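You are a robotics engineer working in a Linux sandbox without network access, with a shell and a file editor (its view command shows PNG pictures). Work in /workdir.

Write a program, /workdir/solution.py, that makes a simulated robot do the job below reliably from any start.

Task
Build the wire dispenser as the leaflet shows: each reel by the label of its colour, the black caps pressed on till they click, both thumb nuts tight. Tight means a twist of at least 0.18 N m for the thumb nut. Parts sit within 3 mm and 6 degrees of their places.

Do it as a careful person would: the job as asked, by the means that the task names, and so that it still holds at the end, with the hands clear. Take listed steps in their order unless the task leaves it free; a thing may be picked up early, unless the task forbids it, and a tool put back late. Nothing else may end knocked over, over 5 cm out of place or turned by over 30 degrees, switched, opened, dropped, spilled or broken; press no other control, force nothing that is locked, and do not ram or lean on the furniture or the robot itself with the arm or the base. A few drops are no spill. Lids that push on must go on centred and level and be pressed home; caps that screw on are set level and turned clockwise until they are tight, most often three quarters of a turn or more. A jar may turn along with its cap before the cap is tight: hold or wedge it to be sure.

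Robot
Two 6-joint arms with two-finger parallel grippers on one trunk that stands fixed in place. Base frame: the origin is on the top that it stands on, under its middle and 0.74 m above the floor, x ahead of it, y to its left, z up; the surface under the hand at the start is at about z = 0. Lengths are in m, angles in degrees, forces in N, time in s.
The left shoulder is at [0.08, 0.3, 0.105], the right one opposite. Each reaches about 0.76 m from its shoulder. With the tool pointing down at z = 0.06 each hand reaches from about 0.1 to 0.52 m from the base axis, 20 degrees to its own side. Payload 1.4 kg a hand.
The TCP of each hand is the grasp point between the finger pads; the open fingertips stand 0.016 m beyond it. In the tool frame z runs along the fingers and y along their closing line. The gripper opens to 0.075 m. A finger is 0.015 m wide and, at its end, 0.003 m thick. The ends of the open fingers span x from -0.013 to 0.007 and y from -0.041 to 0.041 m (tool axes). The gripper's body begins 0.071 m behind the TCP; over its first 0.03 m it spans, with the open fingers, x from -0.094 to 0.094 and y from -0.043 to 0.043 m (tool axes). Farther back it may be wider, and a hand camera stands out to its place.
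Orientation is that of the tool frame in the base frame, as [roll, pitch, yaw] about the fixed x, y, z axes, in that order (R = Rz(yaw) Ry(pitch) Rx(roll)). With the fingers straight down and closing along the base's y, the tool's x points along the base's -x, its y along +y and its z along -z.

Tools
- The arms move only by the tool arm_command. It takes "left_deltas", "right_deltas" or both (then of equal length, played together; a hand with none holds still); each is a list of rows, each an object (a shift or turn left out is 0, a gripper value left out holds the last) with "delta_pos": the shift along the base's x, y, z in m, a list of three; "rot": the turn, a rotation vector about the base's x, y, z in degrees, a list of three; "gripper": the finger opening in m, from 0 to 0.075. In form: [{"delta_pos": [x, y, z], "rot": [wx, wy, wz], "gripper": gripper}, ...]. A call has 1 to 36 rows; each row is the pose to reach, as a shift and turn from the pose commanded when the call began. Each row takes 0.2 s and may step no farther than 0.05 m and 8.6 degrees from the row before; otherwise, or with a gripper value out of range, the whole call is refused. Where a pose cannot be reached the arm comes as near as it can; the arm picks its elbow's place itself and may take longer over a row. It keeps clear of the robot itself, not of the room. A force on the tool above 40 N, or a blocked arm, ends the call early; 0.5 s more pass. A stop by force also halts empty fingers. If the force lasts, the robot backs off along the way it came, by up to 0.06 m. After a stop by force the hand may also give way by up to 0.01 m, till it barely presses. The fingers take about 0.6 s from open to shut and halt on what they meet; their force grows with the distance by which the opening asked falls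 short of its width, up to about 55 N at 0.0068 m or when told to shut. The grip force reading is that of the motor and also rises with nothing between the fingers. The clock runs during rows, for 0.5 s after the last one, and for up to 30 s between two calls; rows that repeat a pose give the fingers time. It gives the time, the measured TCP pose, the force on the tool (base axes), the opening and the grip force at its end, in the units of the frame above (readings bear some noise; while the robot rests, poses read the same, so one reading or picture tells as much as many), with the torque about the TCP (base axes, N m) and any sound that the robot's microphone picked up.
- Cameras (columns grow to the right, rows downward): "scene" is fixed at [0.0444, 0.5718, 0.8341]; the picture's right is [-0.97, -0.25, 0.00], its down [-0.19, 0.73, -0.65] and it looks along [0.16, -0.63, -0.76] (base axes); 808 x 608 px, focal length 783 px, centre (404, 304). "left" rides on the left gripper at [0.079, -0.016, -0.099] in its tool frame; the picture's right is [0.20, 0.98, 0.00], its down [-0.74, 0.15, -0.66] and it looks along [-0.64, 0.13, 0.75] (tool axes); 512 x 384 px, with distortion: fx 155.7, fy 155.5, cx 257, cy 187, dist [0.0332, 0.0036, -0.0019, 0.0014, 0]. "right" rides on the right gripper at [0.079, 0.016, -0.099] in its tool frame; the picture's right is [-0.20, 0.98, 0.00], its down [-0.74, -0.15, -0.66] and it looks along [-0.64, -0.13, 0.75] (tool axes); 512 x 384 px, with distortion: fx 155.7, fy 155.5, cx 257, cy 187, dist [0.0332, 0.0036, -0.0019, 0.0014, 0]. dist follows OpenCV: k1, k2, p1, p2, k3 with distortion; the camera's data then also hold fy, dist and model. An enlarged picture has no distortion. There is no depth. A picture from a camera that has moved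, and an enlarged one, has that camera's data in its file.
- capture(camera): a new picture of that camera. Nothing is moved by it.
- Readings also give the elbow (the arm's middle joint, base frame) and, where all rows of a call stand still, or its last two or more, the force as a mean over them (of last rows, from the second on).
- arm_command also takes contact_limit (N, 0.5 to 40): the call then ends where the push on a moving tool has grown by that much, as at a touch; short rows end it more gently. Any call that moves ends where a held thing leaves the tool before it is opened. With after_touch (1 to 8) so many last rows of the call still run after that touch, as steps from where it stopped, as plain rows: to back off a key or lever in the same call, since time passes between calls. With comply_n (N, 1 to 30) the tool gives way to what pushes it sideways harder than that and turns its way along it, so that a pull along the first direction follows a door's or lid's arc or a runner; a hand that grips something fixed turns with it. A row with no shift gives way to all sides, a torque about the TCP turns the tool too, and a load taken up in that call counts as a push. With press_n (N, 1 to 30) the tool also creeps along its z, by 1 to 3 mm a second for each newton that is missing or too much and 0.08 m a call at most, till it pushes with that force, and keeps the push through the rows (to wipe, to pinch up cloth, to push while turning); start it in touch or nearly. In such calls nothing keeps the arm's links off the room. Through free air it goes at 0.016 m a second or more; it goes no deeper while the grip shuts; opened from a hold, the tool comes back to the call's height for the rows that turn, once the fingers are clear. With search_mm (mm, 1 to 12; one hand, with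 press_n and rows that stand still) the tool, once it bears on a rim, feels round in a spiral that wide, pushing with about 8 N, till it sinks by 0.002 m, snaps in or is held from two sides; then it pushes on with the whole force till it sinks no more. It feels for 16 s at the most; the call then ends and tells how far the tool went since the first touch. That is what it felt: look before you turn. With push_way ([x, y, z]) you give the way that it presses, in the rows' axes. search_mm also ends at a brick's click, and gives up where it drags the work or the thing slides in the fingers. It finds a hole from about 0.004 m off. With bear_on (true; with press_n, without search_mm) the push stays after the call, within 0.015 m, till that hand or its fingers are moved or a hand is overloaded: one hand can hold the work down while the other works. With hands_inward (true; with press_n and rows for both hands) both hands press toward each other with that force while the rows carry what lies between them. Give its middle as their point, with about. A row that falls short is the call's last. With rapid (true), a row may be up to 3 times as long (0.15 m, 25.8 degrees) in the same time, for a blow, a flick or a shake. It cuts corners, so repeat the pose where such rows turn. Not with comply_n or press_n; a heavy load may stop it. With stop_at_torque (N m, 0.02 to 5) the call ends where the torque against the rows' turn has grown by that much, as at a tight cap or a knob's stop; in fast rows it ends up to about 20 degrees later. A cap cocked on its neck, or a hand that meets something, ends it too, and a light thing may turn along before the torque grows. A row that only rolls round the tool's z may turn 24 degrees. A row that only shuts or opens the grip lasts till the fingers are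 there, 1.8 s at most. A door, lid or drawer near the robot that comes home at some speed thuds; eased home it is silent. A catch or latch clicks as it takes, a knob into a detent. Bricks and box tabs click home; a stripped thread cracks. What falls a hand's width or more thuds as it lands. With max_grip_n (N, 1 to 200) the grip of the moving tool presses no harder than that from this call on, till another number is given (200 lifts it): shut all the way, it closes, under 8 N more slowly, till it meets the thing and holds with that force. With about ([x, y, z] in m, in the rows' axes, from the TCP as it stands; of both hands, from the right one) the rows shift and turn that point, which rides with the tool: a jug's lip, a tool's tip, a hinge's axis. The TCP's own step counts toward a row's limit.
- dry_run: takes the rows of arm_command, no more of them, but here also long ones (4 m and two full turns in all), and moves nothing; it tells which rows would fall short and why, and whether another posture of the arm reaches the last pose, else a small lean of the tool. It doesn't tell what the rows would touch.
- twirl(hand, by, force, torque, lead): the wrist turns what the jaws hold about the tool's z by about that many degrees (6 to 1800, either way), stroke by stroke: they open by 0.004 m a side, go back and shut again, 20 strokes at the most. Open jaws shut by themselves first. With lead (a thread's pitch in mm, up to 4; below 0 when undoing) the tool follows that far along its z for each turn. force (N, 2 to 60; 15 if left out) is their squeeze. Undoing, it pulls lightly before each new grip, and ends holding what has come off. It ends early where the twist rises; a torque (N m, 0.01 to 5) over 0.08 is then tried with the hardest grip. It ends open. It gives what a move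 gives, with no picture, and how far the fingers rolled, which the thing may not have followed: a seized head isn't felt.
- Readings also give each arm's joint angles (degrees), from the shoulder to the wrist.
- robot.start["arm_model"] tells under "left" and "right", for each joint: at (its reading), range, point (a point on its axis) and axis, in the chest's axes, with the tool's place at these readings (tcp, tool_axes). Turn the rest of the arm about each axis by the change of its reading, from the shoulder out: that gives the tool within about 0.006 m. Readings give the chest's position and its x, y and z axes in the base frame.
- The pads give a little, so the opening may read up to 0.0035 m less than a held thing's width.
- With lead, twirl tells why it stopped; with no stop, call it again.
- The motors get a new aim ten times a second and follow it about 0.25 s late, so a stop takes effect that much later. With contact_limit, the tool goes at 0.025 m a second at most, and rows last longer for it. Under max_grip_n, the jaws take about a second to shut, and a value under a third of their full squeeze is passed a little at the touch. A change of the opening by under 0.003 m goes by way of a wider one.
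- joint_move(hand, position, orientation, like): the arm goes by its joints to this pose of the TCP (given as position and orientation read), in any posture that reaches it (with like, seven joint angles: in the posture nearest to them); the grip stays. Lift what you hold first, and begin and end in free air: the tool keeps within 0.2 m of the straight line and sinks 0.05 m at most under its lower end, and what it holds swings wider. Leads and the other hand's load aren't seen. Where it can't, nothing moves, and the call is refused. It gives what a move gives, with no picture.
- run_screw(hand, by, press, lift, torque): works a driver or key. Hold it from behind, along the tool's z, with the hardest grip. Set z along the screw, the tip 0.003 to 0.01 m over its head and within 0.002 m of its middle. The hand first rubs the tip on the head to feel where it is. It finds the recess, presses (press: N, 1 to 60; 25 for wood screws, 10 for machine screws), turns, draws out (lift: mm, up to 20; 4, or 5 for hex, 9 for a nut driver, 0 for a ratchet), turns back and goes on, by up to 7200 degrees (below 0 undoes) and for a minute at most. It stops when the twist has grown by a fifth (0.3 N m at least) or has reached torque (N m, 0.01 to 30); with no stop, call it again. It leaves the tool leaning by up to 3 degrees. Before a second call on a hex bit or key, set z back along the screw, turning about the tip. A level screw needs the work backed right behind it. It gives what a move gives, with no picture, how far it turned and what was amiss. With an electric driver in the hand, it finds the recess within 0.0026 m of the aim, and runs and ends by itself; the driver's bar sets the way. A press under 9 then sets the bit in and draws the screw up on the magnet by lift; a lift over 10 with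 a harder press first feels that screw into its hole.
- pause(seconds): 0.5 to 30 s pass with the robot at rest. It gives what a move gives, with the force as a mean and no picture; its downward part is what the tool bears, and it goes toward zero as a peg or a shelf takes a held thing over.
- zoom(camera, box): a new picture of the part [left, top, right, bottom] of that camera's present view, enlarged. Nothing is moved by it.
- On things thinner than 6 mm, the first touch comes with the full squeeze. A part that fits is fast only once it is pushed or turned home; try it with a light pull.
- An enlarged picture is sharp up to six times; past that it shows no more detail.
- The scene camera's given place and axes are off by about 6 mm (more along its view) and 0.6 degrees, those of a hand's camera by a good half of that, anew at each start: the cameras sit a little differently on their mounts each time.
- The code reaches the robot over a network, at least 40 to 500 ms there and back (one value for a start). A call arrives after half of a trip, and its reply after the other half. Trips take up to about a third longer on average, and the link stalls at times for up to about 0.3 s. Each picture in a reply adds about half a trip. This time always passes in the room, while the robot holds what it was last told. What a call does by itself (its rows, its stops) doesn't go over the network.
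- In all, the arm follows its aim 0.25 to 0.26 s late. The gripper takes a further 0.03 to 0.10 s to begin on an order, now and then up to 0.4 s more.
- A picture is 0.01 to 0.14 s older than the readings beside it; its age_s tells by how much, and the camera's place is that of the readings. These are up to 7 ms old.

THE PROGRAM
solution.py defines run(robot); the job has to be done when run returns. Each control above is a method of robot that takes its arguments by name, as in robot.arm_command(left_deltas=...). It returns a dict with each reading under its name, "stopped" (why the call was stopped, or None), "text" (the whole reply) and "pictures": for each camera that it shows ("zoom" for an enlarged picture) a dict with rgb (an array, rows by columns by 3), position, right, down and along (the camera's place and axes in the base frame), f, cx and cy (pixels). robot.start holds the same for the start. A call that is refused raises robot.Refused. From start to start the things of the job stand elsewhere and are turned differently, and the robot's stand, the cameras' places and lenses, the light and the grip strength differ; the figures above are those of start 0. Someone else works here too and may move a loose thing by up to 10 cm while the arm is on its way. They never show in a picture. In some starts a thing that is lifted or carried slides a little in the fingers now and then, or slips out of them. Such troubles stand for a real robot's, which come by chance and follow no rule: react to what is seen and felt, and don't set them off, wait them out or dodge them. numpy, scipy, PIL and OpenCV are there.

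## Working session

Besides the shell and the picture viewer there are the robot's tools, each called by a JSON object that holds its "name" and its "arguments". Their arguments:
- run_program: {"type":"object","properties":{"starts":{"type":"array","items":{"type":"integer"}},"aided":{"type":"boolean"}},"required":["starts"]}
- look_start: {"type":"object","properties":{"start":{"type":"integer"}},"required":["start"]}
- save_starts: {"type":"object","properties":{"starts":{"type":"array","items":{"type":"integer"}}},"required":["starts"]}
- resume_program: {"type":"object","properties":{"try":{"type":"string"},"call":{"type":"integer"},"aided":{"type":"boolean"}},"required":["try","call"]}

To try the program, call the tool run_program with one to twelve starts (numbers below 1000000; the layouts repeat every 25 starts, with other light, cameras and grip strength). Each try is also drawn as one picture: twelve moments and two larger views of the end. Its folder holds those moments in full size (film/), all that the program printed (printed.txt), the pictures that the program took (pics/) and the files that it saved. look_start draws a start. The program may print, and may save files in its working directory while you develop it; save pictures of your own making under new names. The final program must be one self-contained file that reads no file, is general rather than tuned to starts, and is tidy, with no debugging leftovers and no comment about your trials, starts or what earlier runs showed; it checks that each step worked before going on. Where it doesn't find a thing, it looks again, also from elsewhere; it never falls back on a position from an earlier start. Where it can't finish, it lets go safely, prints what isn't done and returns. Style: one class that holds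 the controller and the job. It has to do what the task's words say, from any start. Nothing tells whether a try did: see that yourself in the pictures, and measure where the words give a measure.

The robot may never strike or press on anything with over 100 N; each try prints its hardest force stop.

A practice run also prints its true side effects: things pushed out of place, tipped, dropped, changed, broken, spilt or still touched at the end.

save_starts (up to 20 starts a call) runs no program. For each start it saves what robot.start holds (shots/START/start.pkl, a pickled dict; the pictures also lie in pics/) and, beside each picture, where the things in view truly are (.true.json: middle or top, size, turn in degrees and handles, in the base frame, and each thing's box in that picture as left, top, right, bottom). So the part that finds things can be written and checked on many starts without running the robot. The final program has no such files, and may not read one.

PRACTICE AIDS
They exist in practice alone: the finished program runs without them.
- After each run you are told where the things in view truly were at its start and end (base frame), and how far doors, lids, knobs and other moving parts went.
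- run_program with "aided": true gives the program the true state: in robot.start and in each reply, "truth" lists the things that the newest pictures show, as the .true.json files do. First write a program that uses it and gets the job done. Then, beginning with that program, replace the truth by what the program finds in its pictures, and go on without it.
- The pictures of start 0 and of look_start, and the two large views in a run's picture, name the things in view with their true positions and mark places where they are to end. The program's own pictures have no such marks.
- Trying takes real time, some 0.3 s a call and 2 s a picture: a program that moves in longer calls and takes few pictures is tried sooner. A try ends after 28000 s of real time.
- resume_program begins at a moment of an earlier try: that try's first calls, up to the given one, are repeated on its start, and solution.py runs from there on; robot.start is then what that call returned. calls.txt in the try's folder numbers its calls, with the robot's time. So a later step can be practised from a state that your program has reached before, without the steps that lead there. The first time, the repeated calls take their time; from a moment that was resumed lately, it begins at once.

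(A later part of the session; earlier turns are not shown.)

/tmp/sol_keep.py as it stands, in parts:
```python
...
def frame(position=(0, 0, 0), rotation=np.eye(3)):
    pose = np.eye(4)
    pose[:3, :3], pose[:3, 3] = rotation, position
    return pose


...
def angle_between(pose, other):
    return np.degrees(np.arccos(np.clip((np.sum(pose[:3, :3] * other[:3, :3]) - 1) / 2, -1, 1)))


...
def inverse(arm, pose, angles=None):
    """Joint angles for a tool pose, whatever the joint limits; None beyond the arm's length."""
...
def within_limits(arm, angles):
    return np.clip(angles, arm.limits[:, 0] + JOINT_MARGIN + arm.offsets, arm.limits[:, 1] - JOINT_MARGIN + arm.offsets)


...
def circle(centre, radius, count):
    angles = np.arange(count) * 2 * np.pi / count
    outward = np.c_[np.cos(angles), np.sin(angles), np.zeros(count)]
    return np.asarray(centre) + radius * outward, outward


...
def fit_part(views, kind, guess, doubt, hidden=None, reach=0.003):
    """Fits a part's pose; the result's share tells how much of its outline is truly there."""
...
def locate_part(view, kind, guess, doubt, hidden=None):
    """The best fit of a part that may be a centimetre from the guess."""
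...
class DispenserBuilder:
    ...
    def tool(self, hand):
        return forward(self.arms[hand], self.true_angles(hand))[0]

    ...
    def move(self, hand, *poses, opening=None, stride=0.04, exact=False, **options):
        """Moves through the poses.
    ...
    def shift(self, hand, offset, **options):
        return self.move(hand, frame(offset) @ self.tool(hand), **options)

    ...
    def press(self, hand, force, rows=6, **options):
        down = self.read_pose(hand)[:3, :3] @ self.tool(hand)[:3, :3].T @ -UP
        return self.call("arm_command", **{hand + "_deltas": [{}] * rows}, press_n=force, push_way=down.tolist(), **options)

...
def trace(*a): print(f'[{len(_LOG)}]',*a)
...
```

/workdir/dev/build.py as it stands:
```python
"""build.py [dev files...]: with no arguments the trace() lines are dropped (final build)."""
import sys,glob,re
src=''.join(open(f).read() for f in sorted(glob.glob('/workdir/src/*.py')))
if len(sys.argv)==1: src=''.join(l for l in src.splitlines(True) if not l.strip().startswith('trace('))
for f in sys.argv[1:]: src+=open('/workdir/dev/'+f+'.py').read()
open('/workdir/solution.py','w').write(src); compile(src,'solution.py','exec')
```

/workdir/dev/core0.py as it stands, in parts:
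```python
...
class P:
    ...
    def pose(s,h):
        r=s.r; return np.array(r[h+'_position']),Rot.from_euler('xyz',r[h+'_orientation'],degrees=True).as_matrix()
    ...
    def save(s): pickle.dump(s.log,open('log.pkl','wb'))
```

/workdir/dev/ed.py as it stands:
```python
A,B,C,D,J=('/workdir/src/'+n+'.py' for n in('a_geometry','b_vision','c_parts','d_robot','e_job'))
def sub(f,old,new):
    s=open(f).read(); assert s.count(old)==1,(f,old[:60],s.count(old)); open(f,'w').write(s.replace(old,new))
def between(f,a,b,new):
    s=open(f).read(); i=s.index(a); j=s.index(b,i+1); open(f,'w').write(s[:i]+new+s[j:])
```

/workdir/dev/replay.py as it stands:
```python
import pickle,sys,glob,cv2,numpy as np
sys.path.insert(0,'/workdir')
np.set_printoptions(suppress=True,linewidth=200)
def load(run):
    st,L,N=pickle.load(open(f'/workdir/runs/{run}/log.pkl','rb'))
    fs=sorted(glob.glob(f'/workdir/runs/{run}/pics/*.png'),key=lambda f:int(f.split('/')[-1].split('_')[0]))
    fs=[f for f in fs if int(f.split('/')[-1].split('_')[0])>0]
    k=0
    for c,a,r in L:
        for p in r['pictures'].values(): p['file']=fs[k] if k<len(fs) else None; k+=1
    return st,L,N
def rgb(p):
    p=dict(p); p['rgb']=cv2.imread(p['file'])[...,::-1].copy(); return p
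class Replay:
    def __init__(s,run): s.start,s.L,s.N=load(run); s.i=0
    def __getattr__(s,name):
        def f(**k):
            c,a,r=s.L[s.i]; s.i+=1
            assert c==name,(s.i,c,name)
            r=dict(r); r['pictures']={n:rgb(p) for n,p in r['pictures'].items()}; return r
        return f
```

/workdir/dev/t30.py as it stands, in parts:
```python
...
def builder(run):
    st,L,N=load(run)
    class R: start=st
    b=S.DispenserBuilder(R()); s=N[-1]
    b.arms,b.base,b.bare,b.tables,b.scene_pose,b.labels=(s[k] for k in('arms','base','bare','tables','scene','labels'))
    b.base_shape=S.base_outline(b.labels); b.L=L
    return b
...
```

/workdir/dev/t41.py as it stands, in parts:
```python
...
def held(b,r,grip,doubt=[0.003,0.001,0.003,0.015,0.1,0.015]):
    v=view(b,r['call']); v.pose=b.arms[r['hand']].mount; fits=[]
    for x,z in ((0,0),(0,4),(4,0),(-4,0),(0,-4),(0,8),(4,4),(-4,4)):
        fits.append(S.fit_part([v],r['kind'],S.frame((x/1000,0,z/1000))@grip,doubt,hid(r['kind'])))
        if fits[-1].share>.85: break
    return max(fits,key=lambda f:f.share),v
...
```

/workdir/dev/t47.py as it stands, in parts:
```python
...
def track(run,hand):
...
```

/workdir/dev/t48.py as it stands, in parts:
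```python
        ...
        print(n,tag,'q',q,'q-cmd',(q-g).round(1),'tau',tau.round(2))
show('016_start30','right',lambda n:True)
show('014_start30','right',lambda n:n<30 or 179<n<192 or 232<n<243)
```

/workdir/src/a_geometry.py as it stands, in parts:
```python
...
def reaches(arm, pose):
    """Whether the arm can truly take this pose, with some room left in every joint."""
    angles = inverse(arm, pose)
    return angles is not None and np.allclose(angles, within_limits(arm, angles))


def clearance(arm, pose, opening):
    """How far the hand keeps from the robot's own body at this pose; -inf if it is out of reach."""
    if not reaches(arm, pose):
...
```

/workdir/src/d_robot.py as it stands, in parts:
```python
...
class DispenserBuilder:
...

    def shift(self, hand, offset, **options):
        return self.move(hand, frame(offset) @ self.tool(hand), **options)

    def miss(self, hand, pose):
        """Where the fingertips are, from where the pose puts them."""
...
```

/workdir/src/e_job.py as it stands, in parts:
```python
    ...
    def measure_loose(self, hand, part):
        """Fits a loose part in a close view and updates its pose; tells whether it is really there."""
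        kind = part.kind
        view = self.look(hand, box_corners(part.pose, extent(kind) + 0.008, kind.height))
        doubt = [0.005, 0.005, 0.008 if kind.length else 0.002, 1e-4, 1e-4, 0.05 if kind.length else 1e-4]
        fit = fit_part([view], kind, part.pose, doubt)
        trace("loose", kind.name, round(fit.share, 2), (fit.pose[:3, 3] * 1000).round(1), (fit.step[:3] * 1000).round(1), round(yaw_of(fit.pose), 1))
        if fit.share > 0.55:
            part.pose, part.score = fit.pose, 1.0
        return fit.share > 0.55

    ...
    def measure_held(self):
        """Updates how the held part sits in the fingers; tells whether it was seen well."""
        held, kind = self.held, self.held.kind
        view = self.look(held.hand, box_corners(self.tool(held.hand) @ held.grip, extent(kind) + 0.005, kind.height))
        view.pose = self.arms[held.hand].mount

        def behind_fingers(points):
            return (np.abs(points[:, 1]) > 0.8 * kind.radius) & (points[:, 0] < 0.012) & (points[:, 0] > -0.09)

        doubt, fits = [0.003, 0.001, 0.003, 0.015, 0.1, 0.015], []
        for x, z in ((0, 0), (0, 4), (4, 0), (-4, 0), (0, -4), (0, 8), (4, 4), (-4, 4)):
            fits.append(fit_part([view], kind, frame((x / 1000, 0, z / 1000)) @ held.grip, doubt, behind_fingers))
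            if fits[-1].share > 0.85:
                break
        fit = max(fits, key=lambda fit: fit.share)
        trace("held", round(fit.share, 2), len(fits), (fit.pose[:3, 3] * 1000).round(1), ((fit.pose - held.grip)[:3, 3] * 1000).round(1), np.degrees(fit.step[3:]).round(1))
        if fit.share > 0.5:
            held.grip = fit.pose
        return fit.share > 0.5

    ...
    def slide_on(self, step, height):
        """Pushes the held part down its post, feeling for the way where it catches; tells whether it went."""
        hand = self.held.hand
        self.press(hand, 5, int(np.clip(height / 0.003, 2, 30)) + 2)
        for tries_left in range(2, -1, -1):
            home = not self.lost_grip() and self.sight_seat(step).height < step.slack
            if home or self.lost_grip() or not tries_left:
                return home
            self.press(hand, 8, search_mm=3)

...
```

```bash
cd /workdir && cat dev/t47.py dev/t29.py dev/t30.py && cat dev/recs.py
```

```text
from t30 import *
def track(run,hand):
    b=builder(run); arm=b.arms[hand]; b.reading=b.robot.start; C=b.read_pose(hand); out=[]
    for n,(c,a,r) in enumerate(b.L,1):
        if c=='arm_command' and hand+'_deltas' in a:
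            q0=np.radians(b.reading[hand+'_joint angles'])[S.JOINTS]
            Ps=[S.frame(C[:3,3]+row.get('delta_pos',0),S.turn(np.radians(row.get('rot',[0,0,0])))@C[:3,:3]) for row in a[hand+'_deltas']]
            C=Ps[-1]; b.reading=r; M=b.read_pose(hand); q=np.array(r[hand+'_joint angles'])[S.JOINTS]
            Q=[S.inverse(arm,P,np.radians(q)) for P in Ps]
            g=Q[-1]; tag='press' if 'press_n' in a else 'stop' if r['stopped'] else 'reach' if 'out of reach' in r['text'] else ''
            out.append((n,tag,((M-C)[:3,3]*1000).round(1),None if g is None else np.degrees(g).round(1),q,max([np.degrees(x[3]) for x in Q if x is not None],default=0)))
            if tag=='stop' or tag=='press': C=M
        elif 'left_position' in r: b.reading=r
    return out
if __name__=='__main__':
    for o in track('014_start30','right'):
        if o[0]<30 or 150<o[0]<212 or 232<o[0]<245: print(*o)
from replay import *
import solution as S,time
from types import SimpleNamespace as NS
lay=pickle.load(open('layouts.pkl','rb'))
names={'felt washer':S.WASHER,'spindle cap':S.CAP,'nylon roller':S.ROLLER,'thumb nut':S.NUT,'roller guard':S.GUARD,**{c+' wire reel':k for c,k in S.REELS.items()}}
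for n in map(int,sys.argv[1:]):
    st=pickle.load(open(f'../shots/{n}/start.pkl','rb'))
    class R: start=st
    b=S.DispenserBuilder(R()); b.bare[:]=True
    v=S.make_view(st['pictures']['scene'],b.scene_pose)
    tab=S.table_colour(S.top_view(v,S.ground_grid((0.3,0),(0.2,0.35),0,0.005)))
    sc,pose,b.labels=S.match_labels(v,tab,(0.38,-0.05),(0.15,0.4),[0],[('blue','green','red')]); b.base=pose
    for t in lay[n]:
        if t['name'] in names:
            k=names[t['name']]; b.loose.append(S.loose_part(k,S.level_frame((*t['centre'][:2],k.rest),t['yaw'])))
    out=[]; t0=time.time()
    for step in b.steps():
        try: pl=b.placings(step)
        except RuntimeError as e: out.append(f'!!{e}'); continue
        parts=b.likeliest(step.kind,.7)
        if not parts: out.append('(none '+step.kind.name+')'); b.fitted.append(NS(kind=step.kind,pose=b.base@step.seat)); continue
        plans=[(p,b.plan_grasp(p,pl)) for p in parts]
        p,g=min(plans,key=lambda x:np.inf if x[1] is None else x[1].cost)
        if g is None: out.append(f'!!NOGRASP {step.kind.name} {p.pose[:2,3].round(3)}')
        else:
            d=(g.hand,g.lean) in pl; c=g.cost-(0 if d else .8); pc=min(x.cost for x in pl.values())
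            if c>.6 or pc>.6 or not d: out.append(f'{step.kind.name[-6:]}{"" if d else "*"}'+(f'({c:.1f},{pc:.1f},{p.pose[0,3]:.2f},{p.pose[1,3]:.2f},l{g.lean})' if c>.6 or pc>.6 else ''))
        b.forget(p); b.fitted.append(NS(kind=step.kind,pose=b.base@step.seat))
    print(n,round(sc,2),b.base[:2,3].round(2),round(time.time()-t0),' '.join(out),flush=True)
from replay import *
import solution as S
from mont import mont
def builder(run):
    st,L,N=load(run)
    class R: start=st
    b=S.DispenserBuilder(R()); s=N[-1]
    b.arms,b.base,b.bare,b.tables,b.scene_pose,b.labels=(s[k] for k in('arms','base','bare','tables','scene','labels'))
    b.base_shape=S.base_outline(b.labels); b.L=L
    return b
def view(b,i):
    """view of call i (1-based), with the readings of that moment"""
    c,a,r=b.L[i-1]; cam=a['camera']
    b.reading=next((x[2] for x in b.L[i-1::-1] if 'left_position' in x[2]),b.robot.start)
    p=rgb(list(r['pictures'].values())[0]); return S.make_view(p,b.camera_pose(cam,p))
if __name__=='__main__':
    b=builder('014_start29'); ims=[]
    for name,xy,z in (('guard',(.454,-.439),.018),('guard',(.455,-.48),.018),('nut',(.2675+.007,-.530),.014),('cap',(.303,-.393),.016),('cap',(.384,-.354),.016),('table',(.33,-.5),0)):
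        for i in range(57,72):
            v=view(b,i); px=S.project(v,np.array([*xy,z]))
            if 20<px[0]<v.rgb.shape[1]-20 and 20<px[1]<v.rgb.shape[0]-20:
                c=S.top_view(v,S.ground_grid(xy,(.002,.002),z,.001)).reshape(-1,3); print(name,i,np.median(c,0),np.median(S.shades(c,b.tables['scene']),0).round(2)); 
                x,y=px.astype(int); ims.append(cv2.resize(cv2.getRectSubPix(v.rgb[...,::-1].astype(np.uint8),(200,150),(int(x),int(y))),(400,300))); break
    b=builder('014_start25')
    for i in (174-3,175,176,177,178,236):
        r=b.L[i-1][2]
        if r['pictures']: ims.append(cv2.resize(cv2.imread(list(r['pictures'].values())[0]['file']),(400,300)))
    mont(ims,3)
"""records of held / seated / loose fits from printed.txt"""
from t30 import *
import re,os
KIND={k.name:k for k in S.KINDS}
def vecs(l): return [np.array(v.split(),float) for v in re.findall(r'\[([-0-9. e]+)\]',l)[1:]]
def records(run):
    b=builder(run); out=[]; kind=None; take=None
    for l in open(f'/workdir/runs/{run}/printed.txt'):
        m=re.match(r'\[(\d+)\] (.*)',l)
        if not m: continue
        n,t=int(m[1]),m[2].strip()
        if t.startswith('====='):
            name=re.match(r'===== (.*?) \[',t)[1]; kind=KIND[name]; xy=vecs(l)[0]
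            step=next(s for s in b.steps() if s.kind is kind and np.allclose(s.seat[:2,3],xy,atol=1e-3))
        elif t.startswith('take'): take=dict(call=n,heading=float(t.split()[1]),lean=float(t.split()[2]),grip=None)
        elif t.startswith('held'):
            v=vecs(l); hand=b.L[n-1][1]['camera']
            if take['grip'] is None:
                b.reading=b.L[take['call']-2][2]; tool=b.tool(hand)
                g=np.linalg.inv(tool)@S.level_frame((0,0,0),take['heading']); g[:3,3]=(v[0]-v[1])/1000; take['grip']=g
            out.append(dict(what='held',call=n,kind=kind,step=step,hand=hand,take=take,share=float(t.split()[1]),pos=v[0]))
        elif t.startswith('line'): out[-1]['line']=vecs(l)[0]
        elif t.startswith('seated'):
            out.append(dict(what='seated',call=n,kind=kind,step=step,hand=b.L[n-1][1]['camera'],share=float(t[len('seated '+kind.name):].split()[0]),pos=vecs(l)[0]))
        elif t.startswith('loose'):
            v=vecs(l); out.append(dict(what='loose',call=n,kind=kind,hand=b.L[n-1][1]['camera'],share=float(t[len('loose '+kind.name):].split()[0]),pos=v[0],guess=v[0]-v[1],yaw=float(t.split()[-1])))
    return b,out
def seat_of(b,r):
    """the seat as seen with the two views before call n"""
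    n=r['call']; views=[view(b,n-2),view(b,n-1)]
    fit=b.sight_base(r['hand'],views); return (b.base if fit is None else fit.pose)@r['step'].seat
def draw(v,kind,fit,hidden=None):
    im=v.rgb[...,::-1].astype(np.uint8).copy(); sh=S.part_outline(kind,fit.pose,v.pose[:3,3],hidden)
    ok=fit.on_edge if len(fit.on_edge)==len(sh.points) else np.ones(len(sh.points),bool)
    for p,o in zip(S.project(v,S.place(fit.pose,sh.points)),ok): cv2.circle(im,tuple(np.round(p*8).astype(int)),10,(0,255,0) if o else (255,0,255),-1,cv2.LINE_AA,3)
    return im
S.trace=lambda *a:None
RUNS=['014_start%d'%i for i in (28,29,30,32,33)]
if __name__=='__main__':
    ims=[];names=[]
    for run in RUNS:
        b,R=records(run)
        for r in R:
            if r['kind'] is S.NUT and r['what']!='loose':
                print(run,r['what'],r['call'],r['share'],r['pos'],r.get('line'),r['take']['grip'][:3,3]*1000 if 'take' in r else '')
                if r['what']=='seated' or r is [q for q in R if q.get('take') is r['take']][-1]: ims.append(view(b,r['call']).rgb[...,::-1].astype(np.uint8)); names.append(f"{run[-2:]} {r['what']} {r['call']}")
    mont(ims,5,w=320,names=names)
```

```bash
cd /workdir && python3 dev/build.py hook && cd dev && cat > t50.py <<'E'
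from t47 import *
import matplotlib; matplotlib.use('Agg'); import matplotlib.pyplot as plt
P=[]
for run in ['014_start%d'%i for i in (25,28,29,30,32,33)]+['016_start30']:
    for hand in S.HANDS:
        for n,tag,d,g,q,mx in track(run,hand):
            if g is not None and tag=='': P.append([*g,*q,np.linalg.norm(d)])
P=np.array(P); np.save('env.npy',P)
b=builder('014_start30'); print(np.degrees(b.arms['right'].limits))
fig,ax=plt.subplots(1,2,figsize=(15,7))
e=P[:,3]-P[:,9]
s=ax[0].scatter(P[:,2],P[:,3],c=np.clip(e,-3,6),s=8,cmap='jet'); plt.colorbar(s); ax[0].set_xlabel('cmd j3'); ax[0].set_ylabel('cmd j4')
s=ax[1].scatter(P[:,8],P[:,9],c=np.clip(e,-3,6),s=8,cmap='jet'); ax[1].set_xlabel('meas j3'); ax[1].set_ylabel('meas j4')
for a in ax: a.grid()
plt.tight_layout(); plt.savefig('../pics/t.png',dpi=80)
E
python3 t50.py
```

```text
Traceback (most recent call last):
  File "/workdir/dev/t50.py", line 2, in <module>
    import matplotlib; matplotlib.use('Agg'); import matplotlib.pyplot as plt
    ^^^^^^^^^^^^^^^^^
ModuleNotFoundError: No module named 'matplotlib'
```

```bash
cd /workdir/dev && cat > t50.py <<'E'
from t47 import *
P=[]
for run in ['014_start%d'%i for i in (25,28,29,30,32,33)]+['016_start30']:
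    for hand in S.HANDS:
        for n,tag,d,g,q,mx in track(run,hand):
            if g is not None and tag=='': P.append([*g,*q,np.linalg.norm(d)])
P=np.array(P); np.save('env.npy',P)
b=builder('014_start30'); print(np.degrees(b.arms['right'].limits))
im=np.full((700,1400,3),255,np.uint8)
def xy(j3,j4): return int(j3*11),int(690-(j4-20)*9)
for j in range(0,130,10): cv2.line(im,xy(j,20),xy(j,95),(220,)*3); cv2.putText(im,str(j),xy(j,21),0,.5,(0,0,0))
for j in range(20,96,10): cv2.line(im,xy(0,j),xy(130,j),(220,)*3); cv2.putText(im,str(j),xy(0,j),0,.5,(0,0,0))
for p in P:
    e=p[3]-p[9]
    if abs(e)>2.5: cv2.line(im,xy(p[2],p[3]),xy(p[8],p[9]),(0,0,255)); cv2.circle(im,xy(p[8],p[9]),3,(0,0,255),-1)
    else: cv2.circle(im,xy(p[8],p[9]),2,(0,150,0),-1)
cv2.imwrite('../pics/t.png',im)
E
python3 t50.py
```

```text
[[-148.  173.]
 [ -88.  118.]
 [   2.  175.]
 [ -88.   88.]
 [   2.  178.]
 [-118.  118.]]
```

View /workdir/pics/t.png

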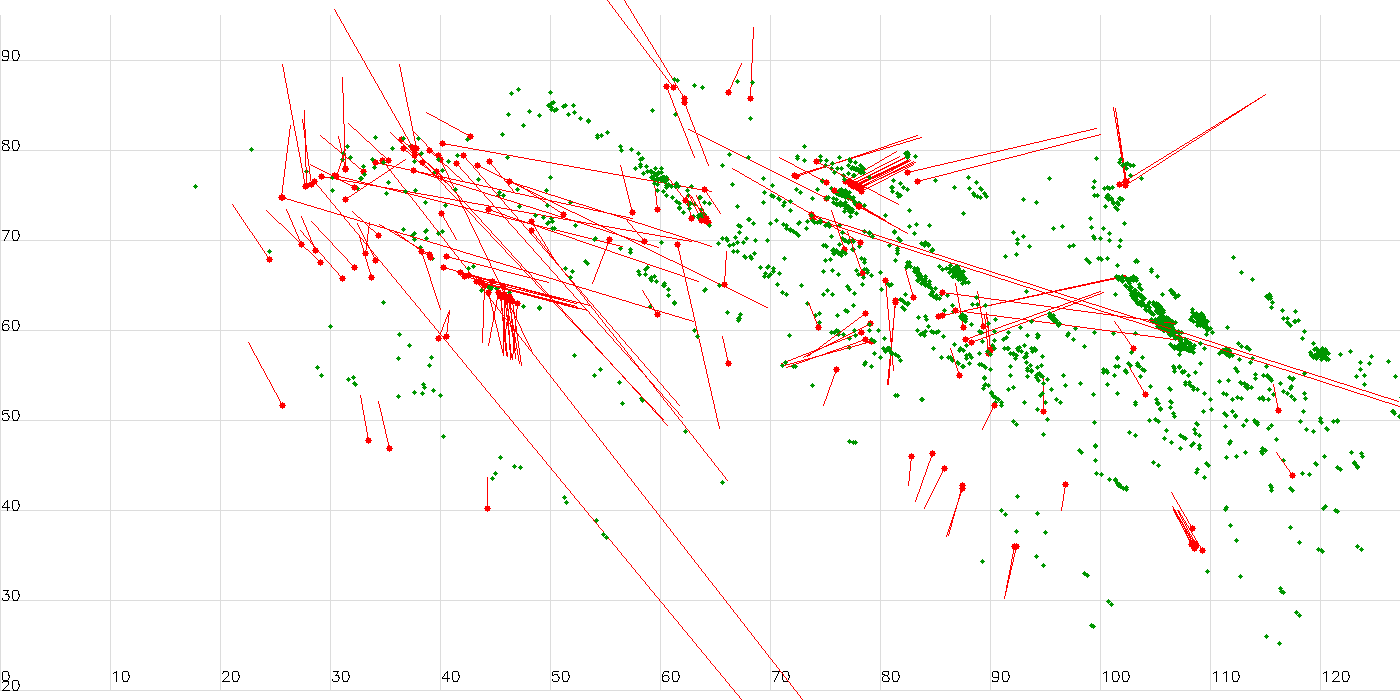

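```bash
cd /workdir/dev && cat > t51.py <<'E'
from t47 import *
np.set_printoptions(suppress=True,linewidth=200)
for run in ['014_start%d'%i for i in (25,28,29,30,32,33)]:
    for hand in S.HANDS:
        T=track(run,hand); b=builder(run); k=0
        for n,tag,d,g,q,mx in T:
            if g is not None and q[2]<44 and q[3]>74:
                k+=1
                if k<9 or run[-2:]!='30': print(run[-2:],hand,n,tag,d,g,q,np.array(b.L[n-1][2][hand+'_position']),b.L[n-1][2][hand+'_ft_force'])
E
python3 t51.py | head -70; cat probe6.py
```

```text
28 right 581  [ 0.5  3.4 -2.6] [-22.4  52.4  38.8  84.2  91.1  43.2] [-22.   50.5  42.8  81.5  91.2  44.3] [ 0.4985 -0.4484  0.0755] [4.4, -1.7, 1.6]
28 left 39 reach [59.6 38.9 -0.8] [60.3 40.3 48.4 85.3 95.7 53.7] [ 53.3  44.2  41.9  87.8  82.1 -30.7] [ 0.3184 -0.047   0.1267] [2.2, -1.9, 1.4]
28 left 43  [58.6 40.2 -4.7] [ 63.1  47.9  36.9  78.9 101.1  84.8] [55.7 51.2 31.4 74.5 87.7  0.1] [ 0.344  -0.1282  0.1227] [2.7, -3.7, 2.6]
29 right 185  [ 5.7 -0.8 -2.6] [48.4 51.9 39.8 81.5 89.2 -4.9] [47.9 51.2 41.6 79.4 89.7 -4.8] [0.372  0.0418 0.0743] [-3.9, -3.8, -1.1]
29 right 193  [ 7.7  1.1 -4. ] [48.2 53.2 37.5 82.2 88.8 -5.1] [47.7 52.4 40.  78.9 88.9 -5.9] [0.3772 0.0463 0.0722] [-5.8, -6.4, -3.8]
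29 left 43  [-0.1  1.6  0.8] [54.4 52.6 29.  76.6 87.4  1. ] [54.3 53.1 27.9 77.6 87.6  1.4] [ 0.351  -0.1194  0.1216] [-4.6, 4.1, -1.6]
30 right 183  [ 8.3 -0.2 -2.7] [46.1 59.1 29.1 81.6 89.6  2.2] [45.6 57.4 33.  77.6 89.9  1.7] [0.4051 0.0544 0.0612] [-5.8, -5.0, -1.3]
30 right 185  [ 9.3  0.7 -7. ] [46.2 55.8 31.7 83.  89.8  2.4] [45.6 54.7 35.3 78.8 90.   1.7] [0.3979 0.0465 0.0729] [5.9, 6.3, 1.6]
30 right 186  [ 7.6 -1.5 -4. ] [44.6 53.2 35.5 82.  92.  30.9] [44.3 52.5 37.7 79.4 93.3 30.9] [0.3952 0.0452 0.0804] [2.5, 2.1, 1.5]
30 right 189  [24.2 15.6 -2.8] [44.5 59.6 27.5 83.4 91.8 30.6] [44.2 59.8 28.3 76.2 92.9 30.3] [0.4231 0.0724 0.0639] [0.6, 2.0, -0.3]
30 right 191  [41.1 31.7 -0.9] [44.5 60.5 25.7 89.5 91.9 30.9] [44.1 59.7 27.8 76.  92.8 30.5] [0.425  0.0736 0.0672] [-7.3, -6.0, -4.7]
30 right 192 reach [41.9 33.6  3.8] [44.6 60.7 26.4 94.5 92.1 31. ] [44.2 56.7 32.4 78.1 92.8 30.6] [0.409  0.0595 0.0701] [-4.8, -6.1, -2.9]
30 right 193  [35.9 27.9 -4.9] [44.5 57.8 30.4 95.6 92.4 31. ] [44.2 53.9 37.7 80.  93.1 30.6] [0.3934 0.0424 0.07  ] [0.1, 0.8, -3.2]
30 right 194 reach [ 19.3  16.9 -18.2] [ 50.1  45.2  49.6  76.8  95.  -23.5] [44.2 53.9 37.6 80.  93.1 30.6] [0.3935 0.0427 0.0703] [-2.0, -1.6, -4.0]
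30 left 43  [-1.1  2.1 -2.7] [54.3 57.6 19.4 81.6 88.   1. ] [54.4 56.1 22.9 80.1 88.6  1.7] [ 0.3541 -0.12    0.1181] [3.3, -4.7, 0.7]
30 left 299  [ 0.1 -0.4  0.6] [19.  56.4 32.4 77.1 92.9 15.3] [19.1 56.1 32.8 76.8 93.  15.6] [0.5325 0.1333 0.0731] [-4.8, 1.9, -0.2]
30 left 308  [ 1.7 -1.4 -0.8] [18.8 59.  28.8 78.3 92.8 15. ] [18.9 58.4 30.2 76.9 92.9 15.3] [0.5392 0.1323 0.0656] [-0.5, -0.7, 0.1]
32 right 159  [0.9 0.8 0.3] [40.7 53.1 41.7 82.1 91.4 -0.7] [40.9 52.6 42.5 81.2 92.  -0.6] [ 0.4047 -0.0092  0.061 ] [-0.4, -1.6, 0.1]
32 right 162  [1.3 0.4 1.5] [40.1 58.9 37.1 80.8 90.8 -0.7] [40.3 58.  38.3 79.6 91.4 -0.6] [ 0.4194 -0.0016  0.0348] [-1.4, 0.8, 2.3]
32 right 164  [0.5 0.8 1.5] [40.1 59.5 36.  81.5 90.9 -0.8] [40.3 58.6 37.3 80.4 91.4 -0.5] [ 0.4189 -0.0013  0.0345] [0.1, -0.7, 1.9]
32 right 165  [1.2 0.7 2.2] [40.  58.7 40.1 78.  90.9 -1. ] [40.1 58.4 40.2 77.7 91.3 -1.2] [ 0.4205 -0.0018  0.0237] [-0.5, -0.2, 0.7]
32 right 166  [2.9 2.6 0.7] [40.  58.7 40.1 78.  90.9 -1. ] [40.1 58.9 39.5 77.5 91.1 -1.2] [0.4222 0.0001 0.0222] [-6.1, -4.2, 0.6]
32 right 550  [ 4.1  0.7 -2.9] [52.6 58.  28.1 77.6 91.1 -0.4] [52.4 57.3 30.2 75.5 91.3 -0.9] [0.3762 0.1035 0.0754] [-4.8, -6.0, -2.3]
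32 right 551  [ 2.3 -2.1 -2.5] [ 53.3  54.8  34.8  77.6 100.   29.5] [ 53.1  53.5  37.8  75.5 100.6  29.8] [0.3649 0.0919 0.0728] [-2.2, -2.3, 0.6]
32 right 554  [ 3.2 -2.7 -3.5] [ 53.4  59.9  28.9  78.1 100.   28.8] [ 53.1  58.6  32.5  75.7 100.4  28.9] [0.373  0.1019 0.0545] [1.8, 3.1, 1.4]
32 right 556  [ 2.5 -2.3 -3.6] [ 53.5  60.   28.2  78.4 100.1  28.9] [ 53.3  58.5  32.2  75.8 100.5  28.9] [0.3722 0.103  0.0567] [1.1, 2.8, 0.3]
32 right 559  [ 1.8  0.1 -8. ] [ 53.4  54.9  34.2  77.7 100.3  29.2] [ 53.3  54.5  36.9  75.4 100.2  28.8] [0.3649 0.0949 0.0683] [5.1, 7.0, 0.4]
32 left 43  [ 1.6 -0.9  1.5] [57.4 57.1 19.2 75.6 88.4  0.6] [57.4 57.6 17.8 75.9 89.   1.2] [ 0.3483 -0.1585  0.1336] [-1.6, 1.1, 0.6]
33 right 84  [-0.4 -1.3 -1.4] [40.1 46.9 42.9 76.9 89.7  2.9] [40.2 46.7 43.5 76.7 90.1  3.6] [0.417  0.0042 0.1008] [2.2, 3.4, 1.3]
33 right 344  [-12.1  -5.2  -4.4] [77.7 53.2 40.5 76.4 91.4 14.9] [78.8 55.4 37.5 80.3 91.4 17.2] [0.1427 0.1648 0.0587] [-1.4, -3.1, -0.1]
33 right 346  [-11.9  -3.3  -5. ] [77.8 53.4 40.1 76.6 91.3 14.7] [78.9 55.9 36.7 80.2 91.4 16.7] [0.1427 0.1671 0.0582] [-1.4, -6.7, -1.2]
33 right 347  [-11.5  -5.2  -5.3] [77.7 53.2 40.4 76.8 91.4 15. ] [78.8 56.  36.5 81.2 91.5 17.1] [0.1428 0.1633 0.0585] [0.6, 1.2, 0.5]
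33 right 349  [-11.6  -3.3  -9.6] [77.9 49.9 42.1 76.5 91.4 15.3] [79.  52.9 39.  79.9 91.2 16.6] [0.1405 0.163  0.0724] [1.4, 8.3, 1.7]
33 right 392  [-3.6  4.7 -3.3] [ 40.1  45.9  43.5  76.8  87.9 -12.3] [ 40.4  47.8  40.8  78.7  87.  -11.4] [0.4175 0.0048 0.1039] [-1.0, -1.0, 0.7]
33 right 410  [1.5 0.6 0.5] [ 40.2  48.   39.4  79.8  86.7 -11.6] [ 40.2  47.7  39.9  79.   86.7 -11.6] [0.4197 0.0043 0.109 ] [-4.0, -3.9, -1.5]
33 right 414  [-0.  -0.2 -0.3] [ 40.3  48.5  38.1  81.3  86.9 -11.8] [ 40.4  48.6  38.   81.3  87.2 -11.3] [0.416  0.0023 0.1094] [-6.3, -4.4, -2.8]
33 left 40 reach [44.4 39.3 -3.5] [55.3 41.6 47.8 86.6 97.8 55.1] [49.  45.4 42.3 87.5 88.  -5.6] [ 0.3392 -0.0229  0.117 ] [1.6, -1.5, 2.1]
33 left 604  [-0.1 -6.7 -2.3] [70.7 49.8 35.1 83.8 88.8  0.7] [71.  49.3 36.7 81.3 88.6  0.5] [ 0.2092 -0.146   0.1104] [-0.3, 2.8, -0.6]
33 left 605  [-2.3  2.8 -1.5] [70.7 55.9 35.1 77.8 88.8  0.7] [71.  56.2 34.9 78.6 89.3  1.2] [ 0.2149 -0.1595  0.063 ] [-0.5, 2.1, -0.2]
33 left 608  [-2.5  1.6 -3. ] [70.7 59.1 34.4 75.3 88.4  0.4] [71.1 59.1 35.1 75.2 89.   0.9] [ 0.2174 -0.1705  0.0382] [-2.7, 7.6, -0.6]
33 left 610  [-2.7  2.5 -1. ] [70.7 59.4 33.4 76.4 88.4  0.4] [71.  59.7 33.1 77.3 89.   1.2] [ 0.2172 -0.168   0.0421] [-1.2, 2.8, -0.4]
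33 left 611  [-2.   1.5 -2.4] [70.7 59.2 34.3 75.5 88.4  0.1] [70.9 60.2 32.9 76.8 88.9  0.7] [ 0.2182 -0.1698  0.0387] [-2.6, 6.3, -0.7]
33 left 613  [-3.3 -0.4 -7. ] [70.7 54.8 36.7 75.5 88.6  0.4] [71.2 56.4 35.3 76.4 88.9  0.8] [ 0.2155 -0.1679  0.0598] [2.9, -7.4, 0.8]
33 left 614  [-2.   3.1 -2.9] [ 70.6  56.   33.8  80.7  82.2 -28.8] [ 71.   55.3  35.7  80.2  83.3 -28.1] [ 0.218  -0.1552  0.0661] [-0.2, 3.5, 0.5]
33 left 617  [-2.9  3.1 -1.4] [ 70.9  61.   30.3  79.4  81.9 -29.2] [ 71.4  60.7  31.2  79.6  83.1 -28.4] [ 0.2183 -0.1686  0.0414] [-2.3, 8.0, -2.3]
33 left 619  [-3.2  3.8 -1.6] [ 70.8  60.4  31.7  78.4  81.8 -29.1] [ 71.3  60.5  31.9  79.2  82.9 -28.3] [ 0.2183 -0.1679  0.0401] [0.1, 0.3, 1.0]
33 left 620  [-2.9  6.1 -4.4] [ 70.9  58.5  39.2  72.5  81.9 -29.1] [ 71.2  59.4  38.7  74.2  82.8 -28.4] [ 0.2188 -0.1662  0.0204] [2.3, -6.7, 2.9]
33 left 621  [-0.7  0.3 -8.1] [ 71.   56.2  34.   79.2  82.2 -29.1] [ 71.2  57.2  33.9  79.   82.8 -28.4] [ 0.2181 -0.1649  0.0582] [-0.5, 0.3, -2.2]
33 left 622  [-3.   2.9 -2.8] [71.1 55.8 33.9 80.7 95.4 29.6] [71.3 56.  34.1 81.4 95.3 30.5] [ 0.2084 -0.1586  0.0676] [0.5, -2.2, 1.0]
33 left 625  [-1.3  1.  -2.3] [70.6 60.2 31.9 78.1 94.9 29.3] [70.7 60.9 31.1 78.9 94.9 29.8] [ 0.2179 -0.1727  0.0405] [-3.2, 7.3, -0.8]
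33 left 627  [-1.5  0.5 -1.7] [70.7 59.5 33.2 77.9 94.9 29.7] [70.8 59.8 33.  78.2 94.9 30.3] [ 0.2157 -0.1708  0.0408] [-3.0, 7.4, -1.4]
33 left 629  [-0.9  0.9 -7.8] [70.6 57.5 31.6 80.4 95.  29.6] [70.6 58.4 31.6 80.4 94.8 30. ] [ 0.2163 -0.1668  0.0587] [1.9, -7.6, 1.2]

def _probe(robot):
    b=DispenserBuilder(robot)
    for hand in HANDS: b.park(hand)
    arm=b.arms['right']
    for q in ([44.3,45,51,66,93,30.5],[44.3,52.5,37.7,79.4,93.3,30.9],[44.2,58.5,30.6,80.3,93.1,30.5],[44.2,60,26,82,93.1,30.5]):
        p=forward(arm,np.radians(q))[0]
        if q[1]==45: b.travel('right',p,0.067)
        else: b.move('right',p,stride=.01)
        print(q,b.reading['right_joint angles'],b.reading['right_ft_force'],b.reading['right_moment'],b.miss('right',p).round(4))
        b.look('scene',box_corners(frame((.42,0.02,0)),(.15,.15),.3))
    b.move('right',forward(arm,np.radians([44.3,45,51,66,93,30.5]))[0])
_run=_probe
```

```bash
cd /workdir && head -c 2500 runs/016_start30/printed.txt; ls runs/016_start30 runs/016_start30/pics; cd dev; cat > t52.py <<'E'
from t47 import *
np.set_printoptions(suppress=True,linewidth=200)
b=builder('016_start30')
for o in track('016_start30','right'): print(*o)
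print(b.L[-3][2]['text'])
for run in ['014_start%d'%i for i in (28,29,30,32,33)]:
    b=builder(run)
    for h in S.HANDS: print(run,h,np.degrees(b.arms[h].offsets).round(1),max(o[4][3] for o in track(run,h)))
E
python3 t52.py
```

```text
[44.3, 45, 51, 66, 93, 30.5] [44.2, 44.4, 0.0, 51.9, 65.8, 93.1, 30.4] [-0.9, 0.1, 1.6] [-0.03, 0.03, -0.03] [-0.0008 -0.002   0.0007]
[44.3, 52.5, 37.7, 79.4, 93.3, 30.9] [44.3, 52.5, 0.0, 37.7, 78.7, 92.9, 30.4] [-2.1, -1.0, -0.6] [0.02, -0.03, 0.0] [0.0018 0.0022 0.0002]
[44.2, 58.5, 30.6, 80.3, 93.1, 30.5] [44.2, 58.6, 0.0, 30.6, 77.1, 92.9, 30.4] [-5.7, -5.9, -2.8] [0.25, -0.24, 0.01] [0.0101 0.0099 0.0001]
[44.2, 60, 26, 82, 93.1, 30.5] [44.2, 59.3, 0.0, 27.9, 76.1, 92.9, 30.4] [-5.4, -4.0, -3.7] [0.55, -0.55, 0.01] [0.0146 0.0152 0.0005]
cpu 2
................................................................................................................................................................................................................................................................................................................................................................................................................................................................................................................................................................................................................................................................................................................................................................................................................................................................................................................................................................................................................................................................................................................................................................................................................................................
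runs/016_start30:
calls.txt
film
film.png
log.pkl
pics
printed.txt
solution.py

runs/016_start30/pics:
000_left.json
000_left.png
000_right.json
000_right.png
000_scene.json
000_scene.png
008_zoom.json
008_zoom.png
010_zoom.json
010_zoom.png
013_zoom.json
013_zoom.png
015_zoom.json
015_zoom.png
1  [0.  1.3 2.1] [-110.    18.2   76.8   75.    90.    -0. ] [-110.    17.9   76.7   75.3   90.5    0.7] 77.13287032328222
3  [-1.7 -2.2 -2.1] [44.4 43.8 51.9 65.9 93.4 30.8] [44.3 44.  52.  66.5 93.2 30.5] 74.38062748735585
4  [-0.5 -0.9  2.4] [44.2 44.4 52.4 65.  92.7 29.8] [44.2 44.4 51.9 65.8 93.1 30.4] 65.47192622002432
6  [1.2 1.1 2.6] [44.2 52.4 38.5 78.5 92.9 30.2] [44.3 52.5 37.7 78.7 92.9 30.4] 78.52542496981728
8  [10.8 10.5  2.6] [44.2 58.4 31.4 80.1 93.1 30.4] [44.2 58.6 30.6 77.1 92.9 30.4] 80.10851123915857
10  [24.5 24.7  2.9] [44.3 59.4 27.7 84.4 93.3 30.5] [44.2 59.3 27.9 76.1 92.9 30.4] 84.40550141603185
12  [-1.3 -0.5 -0.4] [44.3 45.2 50.7 74.5 93.3 30.7] [44.3 45.8 49.7 75.5 93.1 30.5] 74.46338290321056
time: 29.4
left_position: [-0.0598, 0.6274, 0.1506]
left_orientation: [179.6, 9.8, -69.5]
left_ft_force: [1.4, -0.9, 0.0]
left_mean force: [0.11, -0.88, 0.22]
left_moment: [-0.01, 0.03, 0.02]
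left_width: 0.075
left_grasp_force: 0.0
left_joint angles: [-110.0, 18.0, 0.0, 76.9, 75.3, 90.5, 0.6]
left_elbow: [0.0269, 0.3956, 0.357]
right_position: [0.4243, 0.0738, 0.0703]
right_orientation: [173.8, 15.9, -167.4]
right_ft_force: [-5.4, -4.0, -3.7]
right_mean force: [-4.49, -4.34, -3.62]
right_moment: [0.55, -0.55, 0.01]
right_width: 0.0669
right_grasp_force: 0.0
right_joint angles: [44.2, 59.3, 0.0, 27.9, 76.1, 92.9, 30.4]
right_elbow: [0.2369, -0.129, 0.2395]
right joints allow a turn about the tool's z of: [80.0, -10.0]
chest position: [-0.0, 0.0, 0.1049]
chest axes: [[1.0, 0.0, 0.0], [0.0, 1.0, 0.0], [0.0, 0.0, 1.0]]
014_start28 right [ 0.6 -0.1  1.  -0.2  2.9 -2.8] 81.5
014_start28 left [ 1.3  1.2 -0.4 -1.   2.3 -0.9] 87.8
014_start29 right [-1.8  0.   0.8  1.2  0.9  5.4] 79.4
014_start29 left [ 2.6  0.4 -0.3 -3.   2.4 -0.7] 87.8
014_start30 right [-4.  -0.2  1.9  3.6 -0.2 -1.9] 81.7
014_start30 left [ 4.3  0.9 -1.  -3.   1.8 -0.6] 87.5
014_start32 right [-0.  -1.1  1.6 -2.7 -1.4  0.6] 81.9
014_start32 left [-1.2  3.5 -4.6  4.8  1.2 -0.8] 84.0
014_start33 right [-1.2  0.5  0.1  0.4  0.1 -2.8] 81.7
014_start33 left [ 1.4  0.5 -0.3 -2.1  1.  -0.9] 87.5
```

```bash
cd /workdir && grep -c LOST runs/014*/printed.txt; grep -h "LOST\|Stopped\|slid\|left the" runs/014*/printed.txt | cut -c1-200; cat > /tmp/e1.py <<'E'
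from ed import *
sub(J,'''        doubt = [0.005, 0.005, 0.008 if kind.length else 0.002, 1e-4, 1e-4, 0.05 if kind.length else 1e-4]
        fit = fit_part([view], kind, part.pose, doubt)
''','''        fit = locate_part(view, kind, part.pose, [0.005, 0.005, 0.004] + ([0.015, 0.015, 0.05] if kind.length else [1e-4] * 3))
''')
between(J,'''        doubt, fits = [0.003, 0.001''','''        if fit.share > 0.5:
            held.grip''','''        fit = locate_part(view, kind, held.grip, [0.003, 0.001, 0.003, 0.015, 0.1, 0.015], behind_fingers)
        trace("held", round(fit.share, 2), 0, (fit.pose[:3, 3] * 1000).round(1), ((fit.pose - held.grip)[:3, 3] * 1000).round(1), round(angle_between(fit.pose, held.grip), 1))
''')
sub(A,'''    angles = inverse(arm, pose)
    return angles is not None and np.allclose(angles, within_limits(arm, angles))
''','''    angles = inverse(arm, pose)
    if angles is None:
        return False
    elbow, wrist = (angles - arm.offsets)[2:4]
    return wrist - elbow / 2 < STRETCHED_WRIST and np.allclose(angles, within_limits(arm, angles))
''')
sub(A,'''LEANS =''','''STRETCHED_WRIST = np.radians(59)            # the straighter the elbow, the less the wrist may bend
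LEANS =''')
sub(J,'''self.press(hand, 5, int(np.clip(height / 0.003, 2, 30)) + 2)''','''self.press(hand, 5, int(np.clip(height / 0.002, 0, 30)) + 5)''')
sub(D,'''    def shift(self, hand, offset, **options):
        return self.move(hand, frame(offset) @ self.tool(hand), **options)

''','')
E
PYTHONPATH=dev python3 /tmp/e1.py && python3 dev/build.py hook && cd dev && (OMP_NUM_THREADS=1 python3 t29.py 0 1 2 3 4 5 6 7 8 9 10 11 12 > /tmp/a.txt & OMP_NUM_THREADS=1 python3 t29.py 13 14 15 16 17 18 19 20 21 22 23 24 > /tmp/b.txt; wait; cat /tmp/a.txt /tmp/b.txt)
```

```text
runs/014_start25/printed.txt:0
runs/014_start26/printed.txt:0
runs/014_start27/printed.txt:0
runs/014_start28/printed.txt:1
runs/014_start29/printed.txt:3
runs/014_start30/printed.txt:0
runs/014_start32/printed.txt:2
runs/014_start33/printed.txt:1
Stopped: no loose felt washer was found.
Stopped: the left arm could not be calibrated.
Stopped: the right arm could not be calibrated.
[821] LOST thumb nut
Stopped: no loose thumb nut was found.
[753] LOST thumb nut
[839] LOST thumb nut
[1266] LOST thumb nut
Stopped: no loose thumb nut was found.
  #344 t=685.8 arm_command: stopped in row 6 (right hand): | stopped in row 6 (right hand): the held thing left the tool; the commanded pose is now the measured one
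[344] LOST felt washer
[426] LOST felt washer
Stopped: there is no room to set the green reel down.
Stopped: there is no room to set the green reel down.
  #485 t=918.3 arm_command: stopped in row 11 (right hand) | stopped in row 11 (right hand): the held thing left the tool; the commanded pose is now the measured one
[494] LOST black cap
0 0.42 [ 0.38 -0.08] 42 
1 0.15 [0.37 0.01] 33 (none nylon roller) mb nut*
2 0.4 [ 0.38 -0.28] 29 
3 0.27 [ 0.39 -0.2 ] 28 
4 0.22 [ 0.38 -0.18] 40 n reel(0.6,0.0,0.42,0.20,l36) roller(0.8,0.1,0.15,-0.32,l-20)
5 0.67 [ 0.39 -0.17] 27 n reel*
6 0.43 [ 0.38 -0.03] 25 
7 0.42 [ 0.38 -0.17] 28 n reel(0.6,0.0,0.63,0.13,l36)
8 0.71 [ 0.38 -0.09] 40 washer* (none thumb nut)
9 0.68 [ 0.37 -0.16] 26 washer*
10 0.27 [ 0.38 -0.08] 26 washer(0.7,0.0,0.47,0.30,l36)
11 0.53 [ 0.38 -0.08] 28 
12 0.66 [ 0.39 -0.04] 27 
13 0.7 [0.36 0.03] 48 washer(0.8,0.0,0.13,0.22,l36)
14 0.41 [ 0.38 -0.11] 32 d reel(0.6,0.0,0.30,0.26,l36) (none nylon roller)
15 0.69 [ 0.38 -0.29] 29 e reel(0.6,0.0,0.49,0.12,l36) roller(1.3,0.1,0.38,-0.43,l6)
16 0.44 [ 0.38 -0.19] 26 n reel* (none nylon roller)
17 0.28 [ 0.37 -0.18] 26 n reel(0.6,0.0,0.47,0.15,l36)
18 0.42 [ 0.39 -0.18] 27 (none thumb nut)
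19 0.33 [ 0.38 -0.08] 25 
20 0.59 [ 0.38 -0.08] 30 washer(0.6,0.0,0.23,0.28,l36) mb nut*
21 0.74 [0.39 0.03] 31 mb nut*
22 0.45 [ 0.39 -0.08] 41 mb nut*(0.6,0.2,0.13,-0.26,l-30)
23 0.67 [0.38 0.02] 31 mb nut*
24 0.57 [ 0.38 -0.27] 29 
```

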